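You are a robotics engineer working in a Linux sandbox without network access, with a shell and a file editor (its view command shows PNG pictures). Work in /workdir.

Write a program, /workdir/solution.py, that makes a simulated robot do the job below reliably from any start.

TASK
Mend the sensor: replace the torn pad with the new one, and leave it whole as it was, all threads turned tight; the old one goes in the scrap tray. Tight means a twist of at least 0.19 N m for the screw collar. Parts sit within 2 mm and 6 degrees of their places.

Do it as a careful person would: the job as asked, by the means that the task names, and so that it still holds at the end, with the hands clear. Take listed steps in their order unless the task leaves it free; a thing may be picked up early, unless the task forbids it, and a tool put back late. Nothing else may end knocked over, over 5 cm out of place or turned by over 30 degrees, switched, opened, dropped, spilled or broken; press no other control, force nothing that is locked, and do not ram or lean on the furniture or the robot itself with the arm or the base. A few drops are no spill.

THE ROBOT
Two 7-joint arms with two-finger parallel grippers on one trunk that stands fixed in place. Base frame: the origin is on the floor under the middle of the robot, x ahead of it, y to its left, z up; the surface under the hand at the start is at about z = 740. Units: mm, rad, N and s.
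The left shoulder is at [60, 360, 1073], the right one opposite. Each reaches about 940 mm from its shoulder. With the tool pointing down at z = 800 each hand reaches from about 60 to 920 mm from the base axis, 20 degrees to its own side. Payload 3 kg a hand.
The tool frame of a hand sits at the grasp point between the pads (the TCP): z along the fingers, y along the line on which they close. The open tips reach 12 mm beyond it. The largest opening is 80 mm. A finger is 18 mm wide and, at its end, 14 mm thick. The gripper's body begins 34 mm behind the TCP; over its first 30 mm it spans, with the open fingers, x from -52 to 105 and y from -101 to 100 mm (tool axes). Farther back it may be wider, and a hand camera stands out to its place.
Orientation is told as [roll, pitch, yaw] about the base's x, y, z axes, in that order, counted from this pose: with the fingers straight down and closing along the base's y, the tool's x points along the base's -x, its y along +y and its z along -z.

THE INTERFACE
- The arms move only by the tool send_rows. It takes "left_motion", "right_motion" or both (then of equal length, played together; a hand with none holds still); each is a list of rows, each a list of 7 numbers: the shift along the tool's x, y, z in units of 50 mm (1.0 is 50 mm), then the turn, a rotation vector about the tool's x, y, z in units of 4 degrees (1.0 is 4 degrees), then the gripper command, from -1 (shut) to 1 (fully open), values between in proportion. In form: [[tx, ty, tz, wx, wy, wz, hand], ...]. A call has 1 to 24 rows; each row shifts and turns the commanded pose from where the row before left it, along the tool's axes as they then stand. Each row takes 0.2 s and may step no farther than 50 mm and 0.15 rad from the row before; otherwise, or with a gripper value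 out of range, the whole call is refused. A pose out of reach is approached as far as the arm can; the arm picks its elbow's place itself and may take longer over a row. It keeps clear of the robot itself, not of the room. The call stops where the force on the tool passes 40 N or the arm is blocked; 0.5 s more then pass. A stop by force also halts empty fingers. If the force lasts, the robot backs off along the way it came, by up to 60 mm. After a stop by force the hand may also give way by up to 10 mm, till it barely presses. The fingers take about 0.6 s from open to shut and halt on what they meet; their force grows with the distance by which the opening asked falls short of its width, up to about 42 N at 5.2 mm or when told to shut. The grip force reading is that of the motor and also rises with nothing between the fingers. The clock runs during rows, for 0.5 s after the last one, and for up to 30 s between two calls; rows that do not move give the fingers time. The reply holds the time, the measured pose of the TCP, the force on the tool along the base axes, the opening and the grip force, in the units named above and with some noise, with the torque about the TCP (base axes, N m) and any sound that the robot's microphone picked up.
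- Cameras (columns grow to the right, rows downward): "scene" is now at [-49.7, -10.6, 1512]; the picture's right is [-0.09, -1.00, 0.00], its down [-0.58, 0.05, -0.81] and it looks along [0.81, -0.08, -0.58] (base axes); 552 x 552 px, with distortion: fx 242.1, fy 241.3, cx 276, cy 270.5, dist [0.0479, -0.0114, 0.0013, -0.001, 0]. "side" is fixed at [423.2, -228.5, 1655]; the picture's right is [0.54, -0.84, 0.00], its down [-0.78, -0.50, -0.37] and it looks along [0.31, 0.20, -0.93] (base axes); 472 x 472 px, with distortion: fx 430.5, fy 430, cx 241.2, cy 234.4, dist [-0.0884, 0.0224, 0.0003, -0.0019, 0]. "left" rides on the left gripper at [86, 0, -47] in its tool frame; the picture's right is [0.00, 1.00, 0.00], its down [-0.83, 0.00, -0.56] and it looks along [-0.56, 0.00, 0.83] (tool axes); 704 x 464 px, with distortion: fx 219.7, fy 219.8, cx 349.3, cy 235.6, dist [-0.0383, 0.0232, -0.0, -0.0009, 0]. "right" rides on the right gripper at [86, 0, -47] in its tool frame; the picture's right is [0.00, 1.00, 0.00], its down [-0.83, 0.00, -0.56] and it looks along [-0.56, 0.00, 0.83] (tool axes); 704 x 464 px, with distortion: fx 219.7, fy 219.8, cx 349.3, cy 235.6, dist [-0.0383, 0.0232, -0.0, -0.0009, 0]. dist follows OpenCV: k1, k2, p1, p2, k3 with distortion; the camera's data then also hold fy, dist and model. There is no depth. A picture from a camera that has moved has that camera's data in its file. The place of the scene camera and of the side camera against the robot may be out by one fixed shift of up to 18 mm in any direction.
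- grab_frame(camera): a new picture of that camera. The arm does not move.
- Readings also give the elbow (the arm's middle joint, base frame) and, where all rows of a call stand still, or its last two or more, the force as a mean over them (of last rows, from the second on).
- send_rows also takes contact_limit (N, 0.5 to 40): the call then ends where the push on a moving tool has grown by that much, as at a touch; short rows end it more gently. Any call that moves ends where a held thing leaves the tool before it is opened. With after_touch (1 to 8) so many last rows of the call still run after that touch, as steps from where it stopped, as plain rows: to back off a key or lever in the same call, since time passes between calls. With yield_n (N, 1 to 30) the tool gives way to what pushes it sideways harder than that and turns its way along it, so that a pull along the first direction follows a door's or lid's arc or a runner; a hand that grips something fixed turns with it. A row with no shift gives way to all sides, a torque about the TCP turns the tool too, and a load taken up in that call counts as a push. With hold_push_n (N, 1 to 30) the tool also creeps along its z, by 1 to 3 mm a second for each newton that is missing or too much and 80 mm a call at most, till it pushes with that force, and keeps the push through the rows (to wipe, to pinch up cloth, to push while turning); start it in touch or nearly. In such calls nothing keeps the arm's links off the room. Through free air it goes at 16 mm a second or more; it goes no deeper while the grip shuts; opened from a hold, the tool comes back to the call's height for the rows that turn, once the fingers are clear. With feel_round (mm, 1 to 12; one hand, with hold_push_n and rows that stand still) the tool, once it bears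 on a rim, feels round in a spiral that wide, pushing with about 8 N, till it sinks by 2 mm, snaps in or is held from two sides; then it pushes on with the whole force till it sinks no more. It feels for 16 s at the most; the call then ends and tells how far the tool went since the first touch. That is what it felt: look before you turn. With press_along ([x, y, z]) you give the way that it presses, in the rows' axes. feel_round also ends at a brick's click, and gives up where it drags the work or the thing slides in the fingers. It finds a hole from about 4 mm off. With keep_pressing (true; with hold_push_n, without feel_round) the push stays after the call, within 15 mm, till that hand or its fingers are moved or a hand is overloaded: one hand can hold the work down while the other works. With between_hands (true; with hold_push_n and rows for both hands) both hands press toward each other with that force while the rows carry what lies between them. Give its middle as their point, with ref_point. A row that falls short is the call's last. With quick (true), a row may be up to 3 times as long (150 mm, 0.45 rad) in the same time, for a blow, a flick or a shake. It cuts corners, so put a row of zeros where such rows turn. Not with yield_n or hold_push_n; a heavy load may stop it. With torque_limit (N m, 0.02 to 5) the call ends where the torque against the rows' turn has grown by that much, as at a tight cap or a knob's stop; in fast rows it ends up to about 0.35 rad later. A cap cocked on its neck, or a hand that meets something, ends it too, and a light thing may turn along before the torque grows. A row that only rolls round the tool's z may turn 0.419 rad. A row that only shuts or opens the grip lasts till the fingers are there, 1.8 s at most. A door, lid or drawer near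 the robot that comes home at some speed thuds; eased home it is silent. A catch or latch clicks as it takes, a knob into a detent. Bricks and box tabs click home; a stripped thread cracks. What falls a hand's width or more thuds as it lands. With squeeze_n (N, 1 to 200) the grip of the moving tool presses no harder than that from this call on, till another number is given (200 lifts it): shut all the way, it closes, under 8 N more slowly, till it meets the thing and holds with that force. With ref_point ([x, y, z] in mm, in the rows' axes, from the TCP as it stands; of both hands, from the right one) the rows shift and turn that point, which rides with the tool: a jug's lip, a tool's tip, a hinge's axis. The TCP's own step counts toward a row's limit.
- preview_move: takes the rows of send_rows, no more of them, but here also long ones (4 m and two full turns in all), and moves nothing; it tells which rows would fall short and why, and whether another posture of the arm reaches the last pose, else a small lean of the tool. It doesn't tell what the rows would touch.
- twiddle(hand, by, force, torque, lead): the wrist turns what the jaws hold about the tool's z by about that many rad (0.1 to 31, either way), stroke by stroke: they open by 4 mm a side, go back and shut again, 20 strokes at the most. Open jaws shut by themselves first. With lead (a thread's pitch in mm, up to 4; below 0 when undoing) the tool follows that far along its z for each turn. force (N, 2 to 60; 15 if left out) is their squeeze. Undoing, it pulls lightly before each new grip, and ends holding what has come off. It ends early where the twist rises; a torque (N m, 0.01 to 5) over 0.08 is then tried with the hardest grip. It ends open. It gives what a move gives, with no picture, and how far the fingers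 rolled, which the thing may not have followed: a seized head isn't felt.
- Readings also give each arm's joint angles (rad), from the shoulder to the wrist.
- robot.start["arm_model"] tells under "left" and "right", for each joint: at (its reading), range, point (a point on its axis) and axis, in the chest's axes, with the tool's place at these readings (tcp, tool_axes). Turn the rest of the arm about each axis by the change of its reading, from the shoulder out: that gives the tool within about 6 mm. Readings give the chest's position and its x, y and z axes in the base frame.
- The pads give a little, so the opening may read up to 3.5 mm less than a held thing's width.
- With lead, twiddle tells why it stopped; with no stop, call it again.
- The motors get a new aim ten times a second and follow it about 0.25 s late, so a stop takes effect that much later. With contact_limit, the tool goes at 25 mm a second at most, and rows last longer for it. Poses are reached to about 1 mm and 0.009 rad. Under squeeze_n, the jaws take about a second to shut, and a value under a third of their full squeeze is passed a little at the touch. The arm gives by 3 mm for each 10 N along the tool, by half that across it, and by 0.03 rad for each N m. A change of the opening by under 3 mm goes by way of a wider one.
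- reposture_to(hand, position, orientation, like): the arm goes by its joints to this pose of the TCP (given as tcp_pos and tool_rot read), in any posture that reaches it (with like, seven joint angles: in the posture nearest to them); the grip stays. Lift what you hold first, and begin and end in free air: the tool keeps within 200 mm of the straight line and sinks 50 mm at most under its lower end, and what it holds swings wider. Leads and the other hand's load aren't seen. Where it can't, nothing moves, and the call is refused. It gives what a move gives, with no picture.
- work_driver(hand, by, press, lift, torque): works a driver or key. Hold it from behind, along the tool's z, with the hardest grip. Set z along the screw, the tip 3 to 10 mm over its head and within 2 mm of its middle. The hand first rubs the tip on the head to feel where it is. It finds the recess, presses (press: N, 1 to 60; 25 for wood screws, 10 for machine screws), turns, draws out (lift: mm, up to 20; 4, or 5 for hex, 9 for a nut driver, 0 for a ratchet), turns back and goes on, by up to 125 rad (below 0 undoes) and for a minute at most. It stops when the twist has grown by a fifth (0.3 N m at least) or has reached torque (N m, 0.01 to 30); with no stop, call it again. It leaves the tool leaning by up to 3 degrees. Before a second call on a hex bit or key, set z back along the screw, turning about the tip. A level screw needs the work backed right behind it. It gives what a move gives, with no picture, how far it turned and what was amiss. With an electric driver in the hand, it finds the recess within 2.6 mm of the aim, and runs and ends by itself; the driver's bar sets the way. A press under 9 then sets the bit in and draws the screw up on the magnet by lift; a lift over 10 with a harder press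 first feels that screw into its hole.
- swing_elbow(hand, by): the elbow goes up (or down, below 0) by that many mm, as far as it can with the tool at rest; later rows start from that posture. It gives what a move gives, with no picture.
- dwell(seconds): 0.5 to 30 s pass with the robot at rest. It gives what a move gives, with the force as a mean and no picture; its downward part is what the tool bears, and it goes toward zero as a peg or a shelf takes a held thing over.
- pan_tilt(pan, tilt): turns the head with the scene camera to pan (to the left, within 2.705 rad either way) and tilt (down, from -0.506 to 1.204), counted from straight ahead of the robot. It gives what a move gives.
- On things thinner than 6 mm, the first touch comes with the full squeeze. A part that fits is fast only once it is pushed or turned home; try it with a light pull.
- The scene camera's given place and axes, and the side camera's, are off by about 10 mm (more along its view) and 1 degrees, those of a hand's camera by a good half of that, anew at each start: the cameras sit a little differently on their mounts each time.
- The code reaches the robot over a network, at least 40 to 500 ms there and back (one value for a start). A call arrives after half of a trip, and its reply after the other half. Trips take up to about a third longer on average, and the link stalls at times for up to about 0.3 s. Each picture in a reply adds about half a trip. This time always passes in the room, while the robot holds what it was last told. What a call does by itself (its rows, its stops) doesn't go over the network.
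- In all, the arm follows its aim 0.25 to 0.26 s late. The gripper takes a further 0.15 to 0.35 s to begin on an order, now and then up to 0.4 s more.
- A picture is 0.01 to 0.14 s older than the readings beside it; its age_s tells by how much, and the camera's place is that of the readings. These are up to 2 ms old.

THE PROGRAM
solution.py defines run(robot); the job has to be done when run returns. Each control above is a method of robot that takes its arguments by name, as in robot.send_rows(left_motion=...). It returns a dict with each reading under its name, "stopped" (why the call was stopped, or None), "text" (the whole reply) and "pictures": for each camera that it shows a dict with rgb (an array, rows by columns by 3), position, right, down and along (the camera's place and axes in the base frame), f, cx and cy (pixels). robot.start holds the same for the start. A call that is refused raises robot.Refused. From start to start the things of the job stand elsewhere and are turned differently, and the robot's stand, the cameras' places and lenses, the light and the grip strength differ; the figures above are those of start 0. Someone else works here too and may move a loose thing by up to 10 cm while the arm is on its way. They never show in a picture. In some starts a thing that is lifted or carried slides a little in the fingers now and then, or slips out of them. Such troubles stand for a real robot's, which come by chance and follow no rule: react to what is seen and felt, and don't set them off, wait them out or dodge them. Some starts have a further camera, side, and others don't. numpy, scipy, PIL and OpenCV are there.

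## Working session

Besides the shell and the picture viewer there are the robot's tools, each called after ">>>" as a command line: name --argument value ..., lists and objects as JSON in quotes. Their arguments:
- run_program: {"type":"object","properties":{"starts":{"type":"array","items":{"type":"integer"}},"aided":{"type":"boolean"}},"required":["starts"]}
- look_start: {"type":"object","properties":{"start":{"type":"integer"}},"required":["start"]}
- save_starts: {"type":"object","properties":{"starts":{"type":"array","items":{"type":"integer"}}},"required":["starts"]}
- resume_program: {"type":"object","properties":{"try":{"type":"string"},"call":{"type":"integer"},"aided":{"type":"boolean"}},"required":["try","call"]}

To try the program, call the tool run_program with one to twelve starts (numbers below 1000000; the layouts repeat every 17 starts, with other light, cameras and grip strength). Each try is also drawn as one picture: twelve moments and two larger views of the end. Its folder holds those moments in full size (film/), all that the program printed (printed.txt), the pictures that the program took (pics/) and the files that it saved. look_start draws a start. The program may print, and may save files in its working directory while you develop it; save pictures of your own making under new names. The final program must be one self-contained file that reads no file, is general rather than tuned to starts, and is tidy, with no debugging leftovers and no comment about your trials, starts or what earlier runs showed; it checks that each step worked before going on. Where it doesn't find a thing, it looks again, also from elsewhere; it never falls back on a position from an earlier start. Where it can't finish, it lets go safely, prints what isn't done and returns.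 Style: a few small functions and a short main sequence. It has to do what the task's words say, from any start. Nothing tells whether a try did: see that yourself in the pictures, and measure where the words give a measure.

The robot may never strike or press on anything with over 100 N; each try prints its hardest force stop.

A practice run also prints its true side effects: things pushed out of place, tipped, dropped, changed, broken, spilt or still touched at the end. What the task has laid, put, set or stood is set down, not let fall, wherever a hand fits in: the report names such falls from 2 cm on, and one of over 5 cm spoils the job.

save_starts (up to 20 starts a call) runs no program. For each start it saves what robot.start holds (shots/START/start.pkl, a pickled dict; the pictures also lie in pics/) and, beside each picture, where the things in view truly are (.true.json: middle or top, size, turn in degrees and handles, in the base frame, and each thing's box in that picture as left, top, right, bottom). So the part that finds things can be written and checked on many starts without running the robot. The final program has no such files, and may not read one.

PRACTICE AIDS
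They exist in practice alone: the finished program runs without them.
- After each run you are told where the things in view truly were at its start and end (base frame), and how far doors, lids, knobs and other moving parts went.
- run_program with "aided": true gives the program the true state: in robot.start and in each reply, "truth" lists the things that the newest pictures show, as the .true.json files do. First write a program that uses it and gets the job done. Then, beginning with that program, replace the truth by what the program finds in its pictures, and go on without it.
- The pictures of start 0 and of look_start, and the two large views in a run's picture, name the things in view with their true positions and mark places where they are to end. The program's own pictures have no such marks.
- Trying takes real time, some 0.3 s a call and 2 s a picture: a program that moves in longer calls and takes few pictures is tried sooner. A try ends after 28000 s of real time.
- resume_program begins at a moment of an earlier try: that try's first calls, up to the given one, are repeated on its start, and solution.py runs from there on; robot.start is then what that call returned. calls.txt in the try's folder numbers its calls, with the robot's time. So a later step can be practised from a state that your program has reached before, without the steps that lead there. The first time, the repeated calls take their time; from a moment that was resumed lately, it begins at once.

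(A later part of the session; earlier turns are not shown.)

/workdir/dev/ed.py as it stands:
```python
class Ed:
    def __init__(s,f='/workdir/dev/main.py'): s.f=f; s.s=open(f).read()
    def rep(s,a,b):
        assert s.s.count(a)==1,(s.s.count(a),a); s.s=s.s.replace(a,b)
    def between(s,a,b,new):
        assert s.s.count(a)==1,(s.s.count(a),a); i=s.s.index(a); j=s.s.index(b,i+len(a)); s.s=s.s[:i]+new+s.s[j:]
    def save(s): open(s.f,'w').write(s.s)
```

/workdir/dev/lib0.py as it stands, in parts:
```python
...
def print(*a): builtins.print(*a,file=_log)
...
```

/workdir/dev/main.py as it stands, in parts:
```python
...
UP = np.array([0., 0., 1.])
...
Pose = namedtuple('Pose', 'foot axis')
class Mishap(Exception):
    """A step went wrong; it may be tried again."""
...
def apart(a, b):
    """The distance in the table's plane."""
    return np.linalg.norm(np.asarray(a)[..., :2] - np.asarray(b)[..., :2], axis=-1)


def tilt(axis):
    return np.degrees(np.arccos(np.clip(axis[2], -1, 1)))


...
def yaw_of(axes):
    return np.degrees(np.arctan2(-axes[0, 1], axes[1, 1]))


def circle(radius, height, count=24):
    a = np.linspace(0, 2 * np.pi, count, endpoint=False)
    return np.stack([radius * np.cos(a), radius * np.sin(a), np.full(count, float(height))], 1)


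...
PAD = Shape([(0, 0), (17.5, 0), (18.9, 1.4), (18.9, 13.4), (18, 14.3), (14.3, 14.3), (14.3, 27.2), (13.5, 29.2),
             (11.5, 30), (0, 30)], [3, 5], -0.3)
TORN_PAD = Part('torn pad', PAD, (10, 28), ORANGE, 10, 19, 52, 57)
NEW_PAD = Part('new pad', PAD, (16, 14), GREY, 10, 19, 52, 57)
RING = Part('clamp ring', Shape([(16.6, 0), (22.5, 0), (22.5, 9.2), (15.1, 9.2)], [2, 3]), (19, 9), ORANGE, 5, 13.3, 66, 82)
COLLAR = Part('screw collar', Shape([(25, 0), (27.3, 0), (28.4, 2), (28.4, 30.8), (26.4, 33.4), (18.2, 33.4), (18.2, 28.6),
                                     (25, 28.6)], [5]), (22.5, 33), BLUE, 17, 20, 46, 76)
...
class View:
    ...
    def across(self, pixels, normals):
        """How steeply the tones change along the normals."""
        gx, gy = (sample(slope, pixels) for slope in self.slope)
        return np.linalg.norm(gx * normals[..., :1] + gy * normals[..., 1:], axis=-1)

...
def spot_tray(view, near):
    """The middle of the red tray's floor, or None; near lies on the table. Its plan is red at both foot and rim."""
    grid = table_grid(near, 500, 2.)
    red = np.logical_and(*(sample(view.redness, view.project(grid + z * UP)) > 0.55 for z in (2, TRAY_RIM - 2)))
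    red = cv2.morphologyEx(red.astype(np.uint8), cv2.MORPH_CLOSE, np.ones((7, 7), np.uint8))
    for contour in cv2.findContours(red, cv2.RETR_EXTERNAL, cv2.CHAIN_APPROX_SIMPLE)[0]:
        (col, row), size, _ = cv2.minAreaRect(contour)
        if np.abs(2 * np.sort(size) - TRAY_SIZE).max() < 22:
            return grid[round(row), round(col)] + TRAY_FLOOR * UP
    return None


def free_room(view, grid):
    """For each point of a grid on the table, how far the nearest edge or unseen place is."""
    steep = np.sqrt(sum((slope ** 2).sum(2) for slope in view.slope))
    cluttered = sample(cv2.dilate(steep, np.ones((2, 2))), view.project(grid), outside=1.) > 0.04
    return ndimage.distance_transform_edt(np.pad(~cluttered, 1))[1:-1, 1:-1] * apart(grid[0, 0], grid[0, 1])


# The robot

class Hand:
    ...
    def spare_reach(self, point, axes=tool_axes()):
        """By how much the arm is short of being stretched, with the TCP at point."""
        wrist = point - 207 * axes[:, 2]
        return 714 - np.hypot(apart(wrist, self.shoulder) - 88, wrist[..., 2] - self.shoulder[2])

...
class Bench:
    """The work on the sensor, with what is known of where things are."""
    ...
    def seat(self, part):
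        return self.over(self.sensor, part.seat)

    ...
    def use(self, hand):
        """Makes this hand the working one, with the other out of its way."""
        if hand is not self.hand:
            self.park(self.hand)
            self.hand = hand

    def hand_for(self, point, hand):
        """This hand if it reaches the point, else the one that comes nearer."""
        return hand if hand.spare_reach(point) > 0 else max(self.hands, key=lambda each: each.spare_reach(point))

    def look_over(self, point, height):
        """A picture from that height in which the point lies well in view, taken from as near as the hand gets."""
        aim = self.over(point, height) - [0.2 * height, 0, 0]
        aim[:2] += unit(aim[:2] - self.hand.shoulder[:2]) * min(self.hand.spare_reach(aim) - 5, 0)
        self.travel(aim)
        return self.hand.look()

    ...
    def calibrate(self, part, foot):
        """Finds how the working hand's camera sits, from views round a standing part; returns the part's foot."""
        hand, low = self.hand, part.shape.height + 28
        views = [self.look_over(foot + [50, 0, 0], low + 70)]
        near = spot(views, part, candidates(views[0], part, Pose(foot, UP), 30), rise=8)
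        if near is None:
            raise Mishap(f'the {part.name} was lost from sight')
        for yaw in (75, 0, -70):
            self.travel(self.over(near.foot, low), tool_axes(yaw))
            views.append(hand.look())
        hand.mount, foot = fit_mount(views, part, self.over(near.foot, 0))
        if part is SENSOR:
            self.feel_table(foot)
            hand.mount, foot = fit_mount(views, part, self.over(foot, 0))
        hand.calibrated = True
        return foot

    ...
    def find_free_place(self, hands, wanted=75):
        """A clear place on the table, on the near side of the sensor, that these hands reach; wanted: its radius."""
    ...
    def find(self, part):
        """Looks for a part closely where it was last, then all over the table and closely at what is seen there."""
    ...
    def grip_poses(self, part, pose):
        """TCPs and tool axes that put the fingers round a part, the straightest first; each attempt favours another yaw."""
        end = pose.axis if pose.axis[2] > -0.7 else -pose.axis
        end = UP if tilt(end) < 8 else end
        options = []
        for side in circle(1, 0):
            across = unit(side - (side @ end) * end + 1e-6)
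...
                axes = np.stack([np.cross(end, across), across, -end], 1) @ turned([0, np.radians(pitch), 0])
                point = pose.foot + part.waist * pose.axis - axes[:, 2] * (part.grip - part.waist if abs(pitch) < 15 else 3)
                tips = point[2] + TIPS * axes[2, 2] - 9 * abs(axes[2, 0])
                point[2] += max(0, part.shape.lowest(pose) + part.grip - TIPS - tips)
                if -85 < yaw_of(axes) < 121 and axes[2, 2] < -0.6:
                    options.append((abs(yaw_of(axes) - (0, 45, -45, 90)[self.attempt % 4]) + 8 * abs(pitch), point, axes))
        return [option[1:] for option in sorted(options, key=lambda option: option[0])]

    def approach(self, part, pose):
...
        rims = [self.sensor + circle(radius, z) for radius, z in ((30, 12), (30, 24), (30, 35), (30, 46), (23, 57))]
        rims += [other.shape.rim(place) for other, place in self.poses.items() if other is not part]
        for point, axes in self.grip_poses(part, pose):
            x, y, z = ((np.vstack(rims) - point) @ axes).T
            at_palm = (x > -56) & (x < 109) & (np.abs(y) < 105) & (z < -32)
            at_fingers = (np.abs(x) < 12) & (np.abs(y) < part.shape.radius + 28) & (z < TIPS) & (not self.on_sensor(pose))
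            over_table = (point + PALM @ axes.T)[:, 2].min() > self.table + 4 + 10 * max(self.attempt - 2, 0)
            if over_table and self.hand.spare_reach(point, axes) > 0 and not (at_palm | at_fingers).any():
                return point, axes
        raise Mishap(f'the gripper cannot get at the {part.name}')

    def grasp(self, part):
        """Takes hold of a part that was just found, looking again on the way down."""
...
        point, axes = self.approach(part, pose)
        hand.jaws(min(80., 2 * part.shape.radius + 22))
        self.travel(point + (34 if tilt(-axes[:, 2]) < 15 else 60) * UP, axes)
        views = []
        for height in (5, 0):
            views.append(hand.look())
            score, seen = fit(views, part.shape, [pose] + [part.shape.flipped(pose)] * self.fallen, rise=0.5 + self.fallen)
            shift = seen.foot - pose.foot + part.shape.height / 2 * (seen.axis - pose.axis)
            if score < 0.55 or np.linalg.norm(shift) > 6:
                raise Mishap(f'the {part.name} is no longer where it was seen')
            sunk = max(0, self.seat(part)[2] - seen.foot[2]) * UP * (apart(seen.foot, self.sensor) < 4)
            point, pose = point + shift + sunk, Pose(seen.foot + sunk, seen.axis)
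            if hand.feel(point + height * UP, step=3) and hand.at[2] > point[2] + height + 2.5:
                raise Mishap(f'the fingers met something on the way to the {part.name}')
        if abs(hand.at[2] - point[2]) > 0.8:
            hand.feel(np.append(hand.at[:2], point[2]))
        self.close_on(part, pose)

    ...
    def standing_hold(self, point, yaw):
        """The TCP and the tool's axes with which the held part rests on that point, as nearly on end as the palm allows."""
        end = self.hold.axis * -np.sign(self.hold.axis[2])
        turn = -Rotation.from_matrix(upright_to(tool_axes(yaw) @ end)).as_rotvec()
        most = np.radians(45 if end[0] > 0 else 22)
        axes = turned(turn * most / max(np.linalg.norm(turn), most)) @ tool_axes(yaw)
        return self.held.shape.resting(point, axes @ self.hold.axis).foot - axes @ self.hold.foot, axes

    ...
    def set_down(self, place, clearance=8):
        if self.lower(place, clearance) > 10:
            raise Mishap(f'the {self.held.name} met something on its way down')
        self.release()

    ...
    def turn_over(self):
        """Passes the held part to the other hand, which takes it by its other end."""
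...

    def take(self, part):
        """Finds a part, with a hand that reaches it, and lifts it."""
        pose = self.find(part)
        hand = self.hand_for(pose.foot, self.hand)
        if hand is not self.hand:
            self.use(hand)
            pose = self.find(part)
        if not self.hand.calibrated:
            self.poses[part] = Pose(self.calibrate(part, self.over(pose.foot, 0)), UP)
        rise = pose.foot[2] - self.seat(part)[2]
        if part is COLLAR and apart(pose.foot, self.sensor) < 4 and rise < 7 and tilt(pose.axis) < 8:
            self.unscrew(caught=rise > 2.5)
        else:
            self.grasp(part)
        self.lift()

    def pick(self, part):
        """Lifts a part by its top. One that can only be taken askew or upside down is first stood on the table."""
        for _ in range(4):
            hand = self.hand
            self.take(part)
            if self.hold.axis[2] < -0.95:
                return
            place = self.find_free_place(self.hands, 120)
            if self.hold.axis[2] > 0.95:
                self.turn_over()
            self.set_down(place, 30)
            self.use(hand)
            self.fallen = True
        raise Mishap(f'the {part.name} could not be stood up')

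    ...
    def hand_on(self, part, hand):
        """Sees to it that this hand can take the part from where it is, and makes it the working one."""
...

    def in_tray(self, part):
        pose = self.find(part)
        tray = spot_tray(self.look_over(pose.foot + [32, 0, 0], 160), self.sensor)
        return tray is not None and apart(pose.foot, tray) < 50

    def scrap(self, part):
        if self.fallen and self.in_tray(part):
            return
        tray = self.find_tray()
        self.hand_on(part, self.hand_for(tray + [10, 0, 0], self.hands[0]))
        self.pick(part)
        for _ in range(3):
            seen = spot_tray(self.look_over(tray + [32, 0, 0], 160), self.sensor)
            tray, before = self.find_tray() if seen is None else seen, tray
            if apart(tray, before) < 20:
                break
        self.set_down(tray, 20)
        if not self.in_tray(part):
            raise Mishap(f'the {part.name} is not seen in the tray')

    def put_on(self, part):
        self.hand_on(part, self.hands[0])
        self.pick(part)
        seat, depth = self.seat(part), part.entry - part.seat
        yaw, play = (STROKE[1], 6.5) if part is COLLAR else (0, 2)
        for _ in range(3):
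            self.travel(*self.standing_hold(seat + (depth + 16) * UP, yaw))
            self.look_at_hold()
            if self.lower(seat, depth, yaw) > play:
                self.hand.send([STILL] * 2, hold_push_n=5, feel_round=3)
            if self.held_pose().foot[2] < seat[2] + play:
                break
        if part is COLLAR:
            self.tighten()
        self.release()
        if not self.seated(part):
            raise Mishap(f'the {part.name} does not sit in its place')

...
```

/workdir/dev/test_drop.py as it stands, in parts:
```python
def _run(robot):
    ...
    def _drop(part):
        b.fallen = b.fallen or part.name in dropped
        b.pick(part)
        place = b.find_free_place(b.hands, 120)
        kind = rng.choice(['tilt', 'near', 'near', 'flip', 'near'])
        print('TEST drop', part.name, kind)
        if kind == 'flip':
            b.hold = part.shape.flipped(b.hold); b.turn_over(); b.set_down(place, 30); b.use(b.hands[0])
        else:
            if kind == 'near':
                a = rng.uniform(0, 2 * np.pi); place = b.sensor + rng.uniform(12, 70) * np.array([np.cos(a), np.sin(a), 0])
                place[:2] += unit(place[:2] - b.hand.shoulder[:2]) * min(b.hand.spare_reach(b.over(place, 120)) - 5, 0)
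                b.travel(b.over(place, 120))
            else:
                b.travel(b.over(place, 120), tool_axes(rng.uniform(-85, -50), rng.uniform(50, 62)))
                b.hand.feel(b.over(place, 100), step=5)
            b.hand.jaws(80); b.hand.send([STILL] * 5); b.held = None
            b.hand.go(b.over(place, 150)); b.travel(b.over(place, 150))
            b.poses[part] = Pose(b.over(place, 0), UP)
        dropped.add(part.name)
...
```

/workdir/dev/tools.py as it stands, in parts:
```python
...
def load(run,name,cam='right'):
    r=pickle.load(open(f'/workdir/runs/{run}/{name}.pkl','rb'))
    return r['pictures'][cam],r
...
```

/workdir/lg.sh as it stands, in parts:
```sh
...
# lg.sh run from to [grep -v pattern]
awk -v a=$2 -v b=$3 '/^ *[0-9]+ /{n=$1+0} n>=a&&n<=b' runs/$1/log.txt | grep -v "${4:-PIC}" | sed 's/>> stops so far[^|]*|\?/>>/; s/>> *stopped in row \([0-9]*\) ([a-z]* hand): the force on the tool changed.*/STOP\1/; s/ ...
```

```bash
cd /workdir && cp dev/main.py dev/main_024.py && python3 - <<'E'
import sys,re; sys.path.insert(0,'dev')
from ed import Ed
e=Ed()
e.between("    def hand_for(self, point, hand):","    def look_over(","")
e.rep("hand, low = self.hand, part.shape.height + 28","hand, low = self.hand, max(part.shape.height, PAD.height) + 28")
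e.rep("for pitch in (0, -7, 7, -14, 14, -21, 21, 28, 35, 45, -45, -55, 69, -75, 85, -85):","for pitch in range(-126, 127, 7):")
e.rep('''                    options.append((abs(yaw_of(axes) - (0, 45, -45, 90)[self.attempt % 4]) + 8 * abs(pitch), point, axes))''',
'''                    cost = abs(yaw_of(axes) - favoured) + 8 * abs(pitch) + 300 * abs(across[2])
                    options.append((cost, point, axes))''')
e.rep('''        options = []
''','''        options, favoured = [], (0, 45, -45, 90)[self.attempt % 4]
''')
e.rep("def approach(self, part, pose):","def approach(self, hand, part):")
e.rep('''        rims = [self.sensor + circle(radius, z)''','''        pose = self.poses[part]
        rims = [self.sensor + circle(radius, z)''')
e.rep("if over_table and self.hand.spare_reach(point, axes) > 0","if over_table and hand.spare_reach(point, axes) > 0")
e.rep('''        raise Mishap(f'the gripper cannot get at the {part.name}')

''','''        return None

    def taker(self, part, wanted):
        """The wanted hand, unless the other gets at the part better. To calibrate on, a part has to stand free."""
        def fitness(hand):
            usable = hand.calibrated or (apart(pose.foot, self.sensor) > 95 and tilt(pose.axis) < 8)
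            return usable and self.approach(hand, part) is not None, hand.spare_reach(pose.foot) > -10, hand is wanted

        pose = self.poses.get(part)
        return wanted if pose is None else max(self.hands, key=fitness)

''')
e.rep('''        hand, pose = self.hand, self.poses[part]
        point, axes = self.approach(part, pose)
''','''        hand, pose, grip = self.hand, self.poses[part], self.approach(self.hand, part)
        if grip is None:
            raise Mishap(f'the gripper cannot get at the {part.name}')
        point, axes = grip
''')
e.rep("end = self.hold.axis * -np.sign(self.hold.axis[2])","end = self.hold.axis if self.hold.axis[2] < 0.7 else -self.hold.axis")
e.between("    def take(self, part):","        if not self.hand.calibrated:\n            self.poses[part] = Pose(self.calibrate",'''    def take(self, part, wanted):
        """Finds a part and lifts it, with the wanted hand if that gets at it."""
        for _ in range(2):
            self.use(self.taker(part, wanted))
            pose = self.find(part)
            if self.taker(part, wanted) is self.hand:
                break
''')
e.between("    def pick(self, part):","    def in_tray(",'''    def pick(self, part, hand):
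        """Lifts a part by its top with this hand. One that is taken in any other way is first stood on a free place."""
        for _ in range(5):
            self.take(part, hand)
            straight = self.hold.axis[2] < -0.95
            if straight and self.hand is hand:
                return
            place = self.find_free_place(self.hands, 120)
            if self.hold.axis[2] > 0.95:
                self.turn_over()
            self.set_down(place, 30)
            self.fallen |= not straight
        raise Mishap(f'the {part.name} could not be stood up')

    def set_aside(self, part, hands=None):
        """Stands a part on a free place, which these hands reach."""
        place = self.find_free_place(hands or self.hands[:1])
        self.pick(part, self.hands[0])
        self.set_down(place)

''')
e.rep('''        self.hand_on(part, self.hand_for(tray + [10, 0, 0], self.hands[0]))
        self.pick(part)
''','''        hand = max(self.hands, key=lambda hand: min(hand.spare_reach(tray), 10))
        if self.taker(part, hand) is not hand:
            self.set_aside(part, self.hands)
        self.pick(part, hand)
''')
e.rep('''        self.hand_on(part, self.hands[0])
        self.pick(part)
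''','''        self.pick(part, self.hands[0])
''')
e.save()
s=open('dev/test_drop.py').read().replace("b.pick(part)","b.pick(part, b.hands[0])")
open('dev/test_drop.py','w').write(s)
E
grep -n 'hand_for\|hand_on\|\.pick(\|\.take(\|\.approach(' dev/main.py
python3 - <<'E'
import sys,time; sys.path.insert(0,'/workdir/dev')
from main import *
import pickle
class R: start=pickle.load(open('/workdir/shots/0/start.pkl','rb'))
def ax(t,d): t,d=np.radians([t,d]); return np.array([np.sin(t)*np.cos(d),np.sin(t)*np.sin(d),np.cos(t)])
for sensor,part,foot,t,d,stack in [((720,0),NEW_PAD,(777,-66,762.4),110,68,[]),((670,-150),NEW_PAD,(778,-162,763),110,179,[]),((670,50),RING,(692,98.7,747.4),0,0,[NEW_PAD]),((670,-150),RING,(569,-59.5,763),90,-97,[TORN_PAD]),((670,50),COLLAR,(670,50,786),0,0,[RING,TORN_PAD]),((670,50),RING,(670,50,806),0,0,[TORN_PAD]),((770,-50),TORN_PAD,(770,-50,792),0,0,[]),((770,-50),NEW_PAD,(832,-226,740),0,0,[]),((720,50),NEW_PAD,(745,-63,740),0,0,[])]:
    b=Bench(R); b.sensor=np.array([*sensor,740.]); b.poses={p:Pose(b.seat(p),UP) for p in stack}; b.poses[part]=Pose(np.array(foot,float),ax(t,d))
    for h in b.hands: h.calibrated=True
    t0=time.time(); w=b.taker(part,b.hands[0]).side; dt=time.time()-t0
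    print(part.name,foot,t,'->',w,round(dt,2),[None if g is None else (np.round(g[0]).tolist(),round(yaw_of(g[1])),round(tilt(-g[1][:,2]))) for g in (b.approach(h,part) for h in b.hands)])
E
```

```text
606:            return usable and self.approach(hand, part) is not None, hand.spare_reach(pose.foot) > -10, hand is wanted
613:        hand, pose, grip = self.hand, self.poses[part], self.approach(self.hand, part)
818:            self.take(part, hand)
832:        self.pick(part, self.hands[0])
847:        self.pick(part, hand)
858:        self.pick(part, self.hands[0])
new pad (777, -66, 762.4) 110 -> right 0.06 [([781.0, -57.0, 762.0], 67, 3), None]
new pad (778, -162, 763) 110 -> right 0.06 [([769.0, -162.0, 763.0], -1, 2), None]
clamp ring (692, 98.7, 747.4) 0 -> left 0.07 [None, ([693.0, 100.0, 764.0], 45, 35)]
clamp ring (569, -59.5, 763) 90 -> right 0.07 [([569.0, -63.0, 766.0], 83, 22), ([569.0, -63.0, 766.0], 83, 22)]
screw collar (670, 50, 786) 0 -> right 0.06 [([670.0, 50.0, 806.0], 0, 0), ([670.0, 50.0, 806.0], 0, 0)]
clamp ring (670, 50, 806) 0 -> right 0.06 [([670.0, 50.0, 819.0], 0, 0), ([670.0, 50.0, 819.0], 0, 0)]
torn pad (770, -50, 792) 0 -> right 0.06 [([770.0, -50.0, 811.0], 0, 0), ([769.0, -50.0, 812.0], 0, 7)]
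new pad (832, -226, 740) 0 -> right 0.06 [([832.0, -226.0, 759.0], 0, 0), None]
new pad (745, -63, 740) 0 -> right 0.06 [([745.0, -63.0, 759.0], 60, 0), ([743.0, -64.0, 761.0], 30, 14)]
```

```bash
cd /workdir && cat dev/main.py dev/debug.py dev/test_drop.py > solution.py
```

```text
(no output)
```

>>> run_program --starts '[41,42]' --aided true

```text
start 41: the program ran to its end; ended at 1093 s after 550 calls; force stops 0; side effects: none; picture: runs/025_start41/film.png
truly, at the start (base frame, mm): new pad middle [774.0, -51.0, 755.0], turned -140.0 degrees; clamp ring middle [670.0, 50.0, 810.0], turned -90.0 degrees; screw collar middle [670.0, 50.0, 802.0], turned -90.0 degrees; torn pad middle [670.0, 50.0, 807.0], turned -90.0 degrees; scrap top [649.0, 228.0, 744.0], turned -64.0 degrees; spares dish middle [590.0, -100.0, 747.0], turned -105.0 degrees; scrap tray middle [649.0, 228.0, 754.0], turned -64.0 degrees; cradle bracket middle [430.0, -10.0, 760.0], turned 91.0 degrees
truly, at the end (base frame, mm): new pad middle [670.0, 50.0, 807.0], turned -167.0 degrees; clamp ring middle [670.0, 49.0, 810.0], turned 162.0 degrees; screw collar middle [670.0, 50.0, 802.0], turned 21.0 degrees; torn pad middle [651.0, 228.0, 759.0], turned -90.0 degrees; scrap top [649.0, 228.0, 744.0], turned -64.0 degrees; spares dish middle [590.0, -100.0, 747.0], turned -105.0 degrees; scrap tray middle [649.0, 228.0, 754.0], turned -64.0 degrees; cradle bracket middle [430.0, -10.0, 760.0], turned 91.0 degrees; touch sensor leaflet middle [973.0, -41.0, 873.0], turned -91.0 degrees
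TEST drop new pad flip
TEST ok new pad
TEST drop clamp ring tilt
Trouble: the clamp ring is no longer where it was seen.
TEST ok clamp ring
TEST drop screw collar near
Trouble: the other hand did not get the screw collar.
TEST ok screw collar

start 42: the program ran to its end; ended at 721 s after 407 calls; force stops 0; side effects: none; picture: runs/025_start42/film.png
truly, at the start (base frame, mm): new pad middle [722.0, -274.0, 755.0], turned 48.0 degrees; clamp ring middle [670.0, -150.0, 810.0], turned -90.0 degrees; screw collar middle [670.0, -150.0, 802.0], turned -90.0 degrees; torn pad middle [670.0, -150.0, 807.0], turned -90.0 degrees; scrap top [653.0, 50.0, 744.0], turned -98.0 degrees; spares dish middle [607.0, -313.0, 747.0], turned -90.0 degrees; cradle bracket middle [430.0, -210.0, 760.0], turned 92.0 degrees; scrap tray middle [653.0, 50.0, 754.0], turned -98.0 degrees
truly, at the end (base frame, mm): new pad middle [669.0, -150.0, 807.0], turned 143.0 degrees; clamp ring middle [669.0, -150.0, 810.0], turned 80.0 degrees; screw collar middle [670.0, -150.0, 802.0], turned -52.0 degrees; torn pad middle [654.0, 50.0, 759.0], turned -90.0 degrees; scrap top [653.0, 50.0, 744.0], turned -98.0 degrees; spares dish middle [607.0, -313.0, 747.0], turned -90.0 degrees; scrap tray middle [653.0, 50.0, 754.0], turned -98.0 degrees; cradle bracket middle [430.0, -210.0, 760.0], turned 92.0 degrees; touch sensor leaflet middle [917.0, -39.0, 873.0], turned -86.0 degrees; roller middle [590.0, 825.0, 770.0], turned -90.0 degrees
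TEST drop new pad flip
Trouble: the new pad is not rightly between the fingers.
Trouble: the new pad is no longer where it was seen.
TEST ok new pad
TEST drop clamp ring near
Trouble: the fingers met something on the way to the clamp ring.
TEST ok clamp ring
TEST drop screw collar near
TEST ok screw collar
```

```bash
cd /workdir; f() { grep -B$3 -A${4:-0} -m1 "$2" runs/$1/log.txt | grep -v ' PIC ' | sed 's/put_on>//; s/pick>//; s/take>//; s/look_closely>//; s/look_over>//' | cut -c1-165; echo; }; f 025_start41 'other hand did not' 22 2; f 024_start39 'other hand did not' 20 2;  f 025_start42 'not rightly' 18 1
```

```text
        * screw collar[765, 127, 854]t180
416 806s find_free_place>views_around>go L[507.2, 49.8, 999.7] r[0.3, 0.0, 0.3] F[0.0, -0.0, -1.0] T0.02 w56.9 
        * screw collar[508, 50, 993]t166
     = find_free_place [481.7, 140.4, 740.0]
418 810s turn_over>go L[482.7, 71.5, 979.8] r[-90.3, 45.2, -0.6] F[-0.0, -0.0, 0.0] T0.02 w56.9 
        * screw collar[483, 65, 979]t100
419 814s turn_over>go R[481.1, -75.8, 981.3] r[90.2, -44.8, -0.1] F[-0.0, -0.0, -0.0] T0.0 w79.7 
420 815s turn_over>jaws R[481.2, -75.8, 981.4] r[90.2, -44.8, -0.1] F[0.0, 0.0, -0.0] T0.04 w79.7 
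421 816s turn_over>go R[490.9, 24.1, 970.9] r[90.2, -44.8, -0.1] F[-0.0, -0.0, 0.0] T0.0 w79.7 
422 820s turn_over>feel R[484.2, 63.6, 977.2] r[90.2, -44.8, -0.1] F[0.0, -0.0, 0.0] T0.0 w79.7 
423 822s turn_over>jaws R[483.3, 64.0, 978.4] r[90.1, -45.0, 0.3] F[-3.0, 0.0, 4.0] T0.08 w61.6 
        * screw collar[483, 65, 978]t100
424 824s turn_over>jaws R[482.6, 63.9, 979.3] r[90.2, -45.0, 0.2] F[-1.0, 0.0, 0.0] T-0.04 w80.1 
        * screw collar[483, 65, 979]t100
425 826s turn_over R[482.5, -45.6, 977.8] r[90.2, -45.0, -0.3] F[-0.0, 0.0, -0.0] T0.04 w80.1 
426 829s turn_over L[482.7, 181.0, 978.6] r[-90.3, 45.2, -0.5] F[-1.0, 1.0, -1.0] T-0.01 w56.9 
        * screw collar[483, 175, 978]t100
427 832s turn_over>park>go R[420.5, -537.1, 1059.1] r[0.1, -0.2, 0.2] F[1.0, 0.0, -0.0] T0.01 w80.1 
        * screw collar[483, 174, 978]t100
428 836s turn_over>go L[482.7, 180.4, 980.2] r[0.1, 0.0, -0.1] F[-0.0, 0.0, -1.0] T0.05 w56.9 
        * screw collar[483, 181, 974]t166
!!! Trouble: the other hand did not get the screw collar.
429 837s let_go L[482.7, 180.5, 980.1] r[0.1, 0.0, -0.1] F[-0.0, -1.0, -1.0] T-0.01 w56.9 
430 839s let_go>find_free_place>views_around>go L[510.0, 53.6, 998.6] r[0.0, 0.0, -0.1] F[-1.0, -0.0, 1.0] T-0.03 w56.9 

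        * screw collar[558, -150, 996]t166
     = find_free_place [580.6, -178.3, 739.7]
286 523s turn_over>go R[479.6, -72.5, 978.9] r[90.0, -44.6, -0.3] F[0.0, 0.0, -0.0] T0.02 w57.7 
        * screw collar[478, -69, 977]t100
287 526s turn_over>go L[478.5, 69.1, 980.3] r[-90.0, 44.9, 0.0] F[-0.0, -1.0, -0.0] T0.02 w80.2 
288 527s turn_over>jaws L[478.5, 69.3, 980.4] r[-90.0, 44.8, 0.0] F[-0.0, -1.0, -0.0] T0.02 w80.2 
289 529s turn_over>go L[474.3, -22.4, 971.1] r[-90.0, 44.9, 0.0] F[-0.0, -0.0, -0.0] T0.03 w80.2 
290 530s turn_over>go L[473.6, -25.1, 970.9] r[-90.0, 44.9, 0.0] F[0.0, -0.0, -0.0] T0.01 w80.2 
291 534s turn_over>feel L[478.3, -64.6, 977.2] r[-90.0, 44.9, 0.0] F[-0.0, 0.0, -0.0] T0.02 w80.2 
292 536s turn_over>jaws L[478.6, -64.4, 977.2] r[-90.3, 44.6, 0.0] F[0.0, 0.0, -1.0] T0.12 w61.8 
293 537s turn_over>jaws L[478.7, -64.4, 977.2] r[-90.2, 45.1, -0.4] F[-1.0, 0.0, -0.0] T0.0 w79.7 
        * screw collar[478, -69, 978]t100
294 539s turn_over L[478.2, 44.4, 977.3] r[-90.2, 45.1, -0.2] F[0.0, -0.0, -0.0] T0.0 w79.7 
295 541s turn_over R[478.8, -182.3, 980.0] r[90.1, -45.1, 0.0] F[-1.0, 0.0, -1.0] T0.01 w57.7 
        * screw collar[477, -179, 979]t100
296 545s turn_over>park>go L[419.1, 539.5, 1061.8] r[0.0, -0.1, 0.2] F[0.0, -0.0, -0.0] T-0.03 w79.7 
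        * screw collar[477, -178, 979]t100
297 549s turn_over>go R[478.6, -182.7, 980.2] r[0.2, 0.4, -0.1] F[0.0, 0.0, -1.0] T-0.02 w57.7 
        * screw collar[477, -183, 977]t166
!!! Trouble: the other hand did not get the screw collar.
298 550s let_go R[478.7, -182.7, 980.1] r[0.2, 0.4, -0.1] F[-0.0, -0.0, -0.0] T-0.02 w57.7 
        * screw collar[477, -183, 976]t166

        * new pad[477, -58, 976]t90
195 330s turn_over>go L[480.6, 74.0, 980.0] r[-89.6, 45.2, 0.5] F[-1.0, 0.0, 1.0] T-0.02 w52.7 
        * new pad[477, -59, 975]t90
196 331s turn_over>jaws L[480.6, 73.7, 979.9] r[-89.6, 45.2, 0.6] F[-0.0, -0.0, -0.0] T0.0 w59.9 
197 332s turn_over>go L[476.2, -15.3, 976.8] r[-89.8, 45.2, 0.2] F[0.0, 0.0, -0.0] T-0.02 w59.9 
198 334s turn_over>go L[478.4, -14.4, 976.6] r[-89.8, 45.2, 0.2] F[1.0, -1.0, -0.0] T0.02 w59.9 
199 337s turn_over>feel L[478.7, -53.3, 977.0] r[-89.8, 45.2, 0.2] F[-0.0, 0.0, -0.0] T0.04 w59.9 
200 339s turn_over>jaws L[478.2, -53.4, 976.5] r[-89.6, 45.2, 0.2] F[-3.0, -0.0, -0.0] T0.0 w36.0 
        * new pad[478, -59, 977]t90
201 340s turn_over>close_on>jaws L[478.2, -53.4, 976.5] r[-89.6, 45.2, 0.2] F[-3.0, 0.0, -0.0] T-0.03 w36.0 
202 342s turn_over>jaws R[480.2, -72.9, 979.1] r[90.2, -45.0, -0.4] F[0.0, -0.0, 1.0] T-0.03 w79.7 
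        * new pad[479, -59, 977]t90
203 345s turn_over L[479.0, 56.0, 977.2] r[-89.6, 45.2, 0.2] F[0.0, -1.0, 0.0] T-0.01 w36.0 
        * new pad[479, 50, 977]t90
204 347s turn_over R[477.9, -181.7, 977.3] r[90.1, -45.0, -0.1] F[-1.0, 0.0, 0.0] T-0.03 w79.7 
205 350s turn_over>park>go R[419.6, -540.5, 1058.7] r[0.0, 0.0, -0.3] F[1.0, 0.0, -0.0] T-0.02 w79.7 
206 354s turn_over>go L[479.0, 56.3, 977.5] r[-0.5, -0.2, 0.3] F[1.0, 0.0, 0.0] T0.01 w26.7 
        * new pad[481, 56, 959]t2
!!! Trouble: the new pad is not rightly between the fingers.
207 355s let_go L[479.0, 56.4, 977.5] r[-0.5, -0.2, 0.3] F[-0.0, 1.0, 0.0] T-0.02 w26.7 
```

```bash
cd /workdir && sed -n 280,296p dev/main.py; echo ...; sed -n '/^class Bench/,/def close_on/p' dev/main.py; awk 'length>120' dev/main.py | wc -l
```

```text
            for score, pose in fits if score > 0.6 and views[0].shows_colour(part, pose)]
    return max(fits, key=lambda found: found[0])[1] if fits else None


def fit_mount(views, part, near):
    """The camera's mount and the part's foot, from several views of the part as it stands at the height of near."""
    seen = []
    for view in views:
        view.set_mount(np.zeros(6))
        guesses = [guess for rise in range(-20, 21, 8) for guess in candidates(view, part, Pose(near + rise * UP, UP), 30)[:1]]
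        if not guesses:
            raise Mishap(f'the {part.name} was lost from sight')
        seen.append((fit([view], part.shape, guesses, 8, 1e-4)[1].foot - view.eye) @ view.axes)

    def pose_of(p):
        for view in views:
            view.set_mount(p[2:])
...
class Bench:
    """The work on the sensor, with what is known of where things are."""

    def __init__(self, robot):
        self.hands = [Hand(robot, 'right'), Hand(robot, 'left')]
        self.hand = self.hands[0]
        self.table, self.sensor = TABLE_GUESS, None
        self.poses = {}
        self.held, self.hold = None, None    # the part in the working hand, and its pose in the tool's axes
        self.attempt, self.fallen = 0, False    # of the present step; whether its part may have fallen

    def over(self, point, height):
        return np.append(point[:2], self.table + height)

    def seat(self, part):
        return self.over(self.sensor, part.seat)

    def on_sensor(self, pose):
        return apart(pose.foot, self.sensor) < 15

    def travel(self, point, axes=tool_axes(), within=6.):
        self.hand.travel(point, axes, self.table + TRAVEL, within)

    def park(self, hand):
        hand.travel(self.over(hand.shoulder * 1.5 + [330, 0, 0], 320), tool_axes(), self.table + TRAVEL)

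    def use(self, hand):
        """Makes this hand the working one, with the other out of its way."""
        if hand is not self.hand:
            self.park(self.hand)
            self.hand = hand

    def look_over(self, point, height):
        """A picture from that height in which the point lies well in view, taken from as near as the hand gets."""
        aim = self.over(point, height) - [0.2 * height, 0, 0]
        aim[:2] += unit(aim[:2] - self.hand.shoulder[:2]) * min(self.hand.spare_reach(aim) - 5, 0)
        self.travel(aim)
        return self.hand.look()

    def views_around(self, point, height=260.):
        """Pictures of the table from over the point, then from places round it."""
        for shift in [(0, 0), (50, -130), (-110, -130), (-110, 110), (50, 130), (-60, -280), (-60, 260)]:
            yield self.look_over(point[:2] + shift, height)

    def stances(self, part, point):
        """The ways in which a part may rest on the table: standing, and after a fall upside down, lying or leaning."""
        fallen = [-UP, *unit(circle(1, part.shape.lying, 16)), *unit(circle(1, 3, 4))]
        return [part.shape.resting(self.over(point, 0), axis) for axis in [UP] + fallen * self.fallen]

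    def perches(self, part):
        """The ways in which a fallen part may have come to rest on the sensor."""
        poses = [Pose(self.seat(part) + rise * UP, UP) for rise in (0, 4, 8, 12, 20)]
        poses += [Pose(self.seat(part) + rise * UP, axis) for rise in (6, 14, 26) for axis in unit(circle(1, 2.5, 6))]
        return poses * self.fallen

    def search(self, part, views, places):
        """The part's pose from the next view that shows it; places: poses, each with how far from it to look.

        A second picture from the side tells a real part from a printed one."""
        hand = self.hand
        others = [pose.foot for other, pose in self.poses.items() if other is not part and not self.on_sensor(pose)]
        for view in views:
            hand.go(hand.at + [0, np.copysign(0.3 * (hand.at[2] - self.table) + 15, hand.shoulder[1] - hand.at[1]), 0])
            guesses = [guess for near, within in places for guess in candidates(view, part, near, within)
                       if all(apart(guess.foot, other) > 25 for other in others)]
            pose = spot([view, hand.look()], part, guesses, 2 + 2 * self.fallen if hand.calibrated else 8)
            if pose is not None:
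                return pose
        return None

    def calibrate(self, part, foot):
        """Finds how the working hand's camera sits, from views round a standing part; returns the part's foot."""
        hand, low = self.hand, max(part.shape.height, PAD.height) + 28
        views = [self.look_over(foot + [50, 0, 0], low + 70)]
        near = spot(views, part, candidates(views[0], part, Pose(foot, UP), 30), rise=8)
        if near is None:
            raise Mishap(f'the {part.name} was lost from sight')
        for yaw in (75, 0, -70):
            self.travel(self.over(near.foot, low), tool_axes(yaw))
            views.append(hand.look())
        hand.mount, foot = fit_mount(views, part, self.over(near.foot, 0))
        if part is SENSOR:
            self.feel_table(foot)
            hand.mount, foot = fit_mount(views, part, self.over(foot, 0))
        hand.calibrated = True
        return foot

    def feel_table(self, foot):
        """Finds the table's height by touching the collar's top with the fingertips."""
        hand, top = self.hand, SENSOR.face[1] + TIPS
        hand.jaws(42)
        hand.go(self.over(foot, top + 12), tool_axes())
        if not hand.feel(self.over(foot, top - 14), step=1):
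            raise Mishap('the fingers did not meet the collar')
        self.table = hand.at[2] - top
        hand.go(self.over(foot, top + 12))

    def find_sensor(self):
        self.park(self.hands[1])
        middle = self.over([650., 0.], 0)
        pose = self.search(SENSOR, self.views_around(middle, 300), [(Pose(middle, UP), 500)])
        if pose is None:
            raise Mishap('the sensor was not found')
        foot = pose.foot
        if self.hand.spare_reach(self.over(foot, TRAVEL)) < 10:
            self.hands.reverse()
            self.use(self.hands[0])
        self.sensor = self.calibrate(SENSOR, self.over(foot, 0))
        self.poses = {part: Pose(self.seat(part), UP) for part in (COLLAR, RING, TORN_PAD)}

    def find_tray(self):
        for view in self.views_around(self.sensor + [-30, 100, 0]):
            middle = spot_tray(view, self.sensor)
            if middle is not None:
                return middle
        raise Mishap('the scrap tray was not found')

    def find_free_place(self, hands, wanted=75):
        """A clear place on the table, on the near side of the sensor, that these hands reach; wanted: its radius."""
        grid = table_grid(self.sensor - [100, 0, 0], 300, 2.)
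        for view in self.views_around(self.sensor - [110, 0, 0]):
            room = free_room(view, grid)
            for pose in self.poses.values():
                room = np.minimum(room, apart(grid, pose.foot) - 30)
            away = grid - self.sensor
            allowed = ((away[..., 0] < -100) | (np.abs(away[..., 1]) > 150)) & (away[..., 0] < 0) & (room > 55)
            allowed &= np.all([hand.spare_reach(grid) > 40 for hand in hands], 0)
            if allowed.any():
                worth = np.minimum(room, wanted) - 0.15 * apart(grid, self.sensor)
                return grid[allowed][worth[allowed].argmax()]
        raise Mishap('there is no free place on the table')

    def look_closely(self, part, near):
        places = [(near, 30)] + [(pose, 110 if self.fallen else 30) for pose in self.stances(part, near.foot)]
        places += [(pose, 15) for pose in self.perches(part)]
        return self.search(part, [self.look_over(near.foot + [40, 0, 0], TRAVEL)], places)

    def find(self, part):
        """Looks for a part closely where it was last, then all over the table and closely at what is seen there."""
        last = self.poses.get(part)
        pose = last and self.look_closely(part, last)
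        middle = last.foot if last else self.sensor - [0, 60, 0]
        views = self.views_around(middle, 220)
        while pose is None:
            seen = self.search(part, views, [(stance, 500) for stance in self.stances(part, middle)])
            if seen is None:
                raise Mishap(f'the {part.name} was not found')
            pose = self.look_closely(part, seen)
        self.poses[part] = pose
        return pose

    def grip_poses(self, part, pose):
        """TCPs and tool axes that put the fingers round a part, the straightest first; each attempt favours another yaw."""
        end = pose.axis if pose.axis[2] > -0.7 else -pose.axis
        end = UP if tilt(end) < 8 else end
        options, favoured = [], (0, 45, -45, 90)[self.attempt % 4]
        for side in circle(1, 0):
            across = unit(side - (side @ end) * end + 1e-6)
            for pitch in range(-126, 127, 7):
                axes = np.stack([np.cross(end, across), across, -end], 1) @ turned([0, np.radians(pitch), 0])
                point = pose.foot + part.waist * pose.axis - axes[:, 2] * (part.grip - part.waist if abs(pitch) < 15 else 3)
                tips = point[2] + TIPS * axes[2, 2] - 9 * abs(axes[2, 0])
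                point[2] += max(0, part.shape.lowest(pose) + part.grip - TIPS - tips)
                if -85 < yaw_of(axes) < 121 and axes[2, 2] < -0.6:
                    cost = abs(yaw_of(axes) - favoured) + 8 * abs(pitch) + 300 * abs(across[2])
                    options.append((cost, point, axes))
        return [option[1:] for option in sorted(options, key=lambda option: option[0])]

    def approach(self, hand, part):
        """The first grip pose that the arm reaches with the gripper clear of the table, the sensor and the parts."""
        pose = self.poses[part]
        rims = [self.sensor + circle(radius, z) for radius, z in ((30, 12), (30, 24), (30, 35), (30, 46), (23, 57))]
        rims += [other.shape.rim(place) for other, place in self.poses.items() if other is not part]
        for point, axes in self.grip_poses(part, pose):
            x, y, z = ((np.vstack(rims) - point) @ axes).T
            at_palm = (x > -56) & (x < 109) & (np.abs(y) < 105) & (z < -32)
            at_fingers = (np.abs(x) < 12) & (np.abs(y) < part.shape.radius + 28) & (z < TIPS) & (not self.on_sensor(pose))
            over_table = (point + PALM @ axes.T)[:, 2].min() > self.table + 4 + 10 * max(self.attempt - 2, 0)
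            if over_table and hand.spare_reach(point, axes) > 0 and not (at_palm | at_fingers).any():
                return point, axes
        return None

    def taker(self, part, wanted):
        """The wanted hand, unless the other gets at the part better. To calibrate on, a part has to stand free."""
        def fitness(hand):
            usable = hand.calibrated or (apart(pose.foot, self.sensor) > 95 and tilt(pose.axis) < 8)
            return usable and self.approach(hand, part) is not None, hand.spare_reach(pose.foot) > -10, hand is wanted

        pose = self.poses.get(part)
        return wanted if pose is None else max(self.hands, key=fitness)

    def grasp(self, part):
        """Takes hold of a part that was just found, looking again on the way down."""
        hand, pose, grip = self.hand, self.poses[part], self.approach(self.hand, part)
        if grip is None:
            raise Mishap(f'the gripper cannot get at the {part.name}')
        point, axes = grip
        hand.jaws(min(80., 2 * part.shape.radius + 22))
        self.travel(point + (34 if tilt(-axes[:, 2]) < 15 else 60) * UP, axes)
        views = []
        for height in (5, 0):
            views.append(hand.look())
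            score, seen = fit(views, part.shape, [pose] + [part.shape.flipped(pose)] * self.fallen, rise=0.5 + self.fallen)
            shift = seen.foot - pose.foot + part.shape.height / 2 * (seen.axis - pose.axis)
            if score < 0.55 or np.linalg.norm(shift) > 6:
                raise Mishap(f'the {part.name} is no longer where it was seen')
            sunk = max(0, self.seat(part)[2] - seen.foot[2]) * UP * (apart(seen.foot, self.sensor) < 4)
            point, pose = point + shift + sunk, Pose(seen.foot + sunk, seen.axis)
            if hand.feel(point + height * UP, step=3) and hand.at[2] > point[2] + height + 2.5:
                raise Mishap(f'the fingers met something on the way to the {part.name}')
        if abs(hand.at[2] - point[2]) > 0.8:
            hand.feel(np.append(hand.at[:2], point[2]))
        self.close_on(part, pose)

    def close_on(self, part, pose):
14
```

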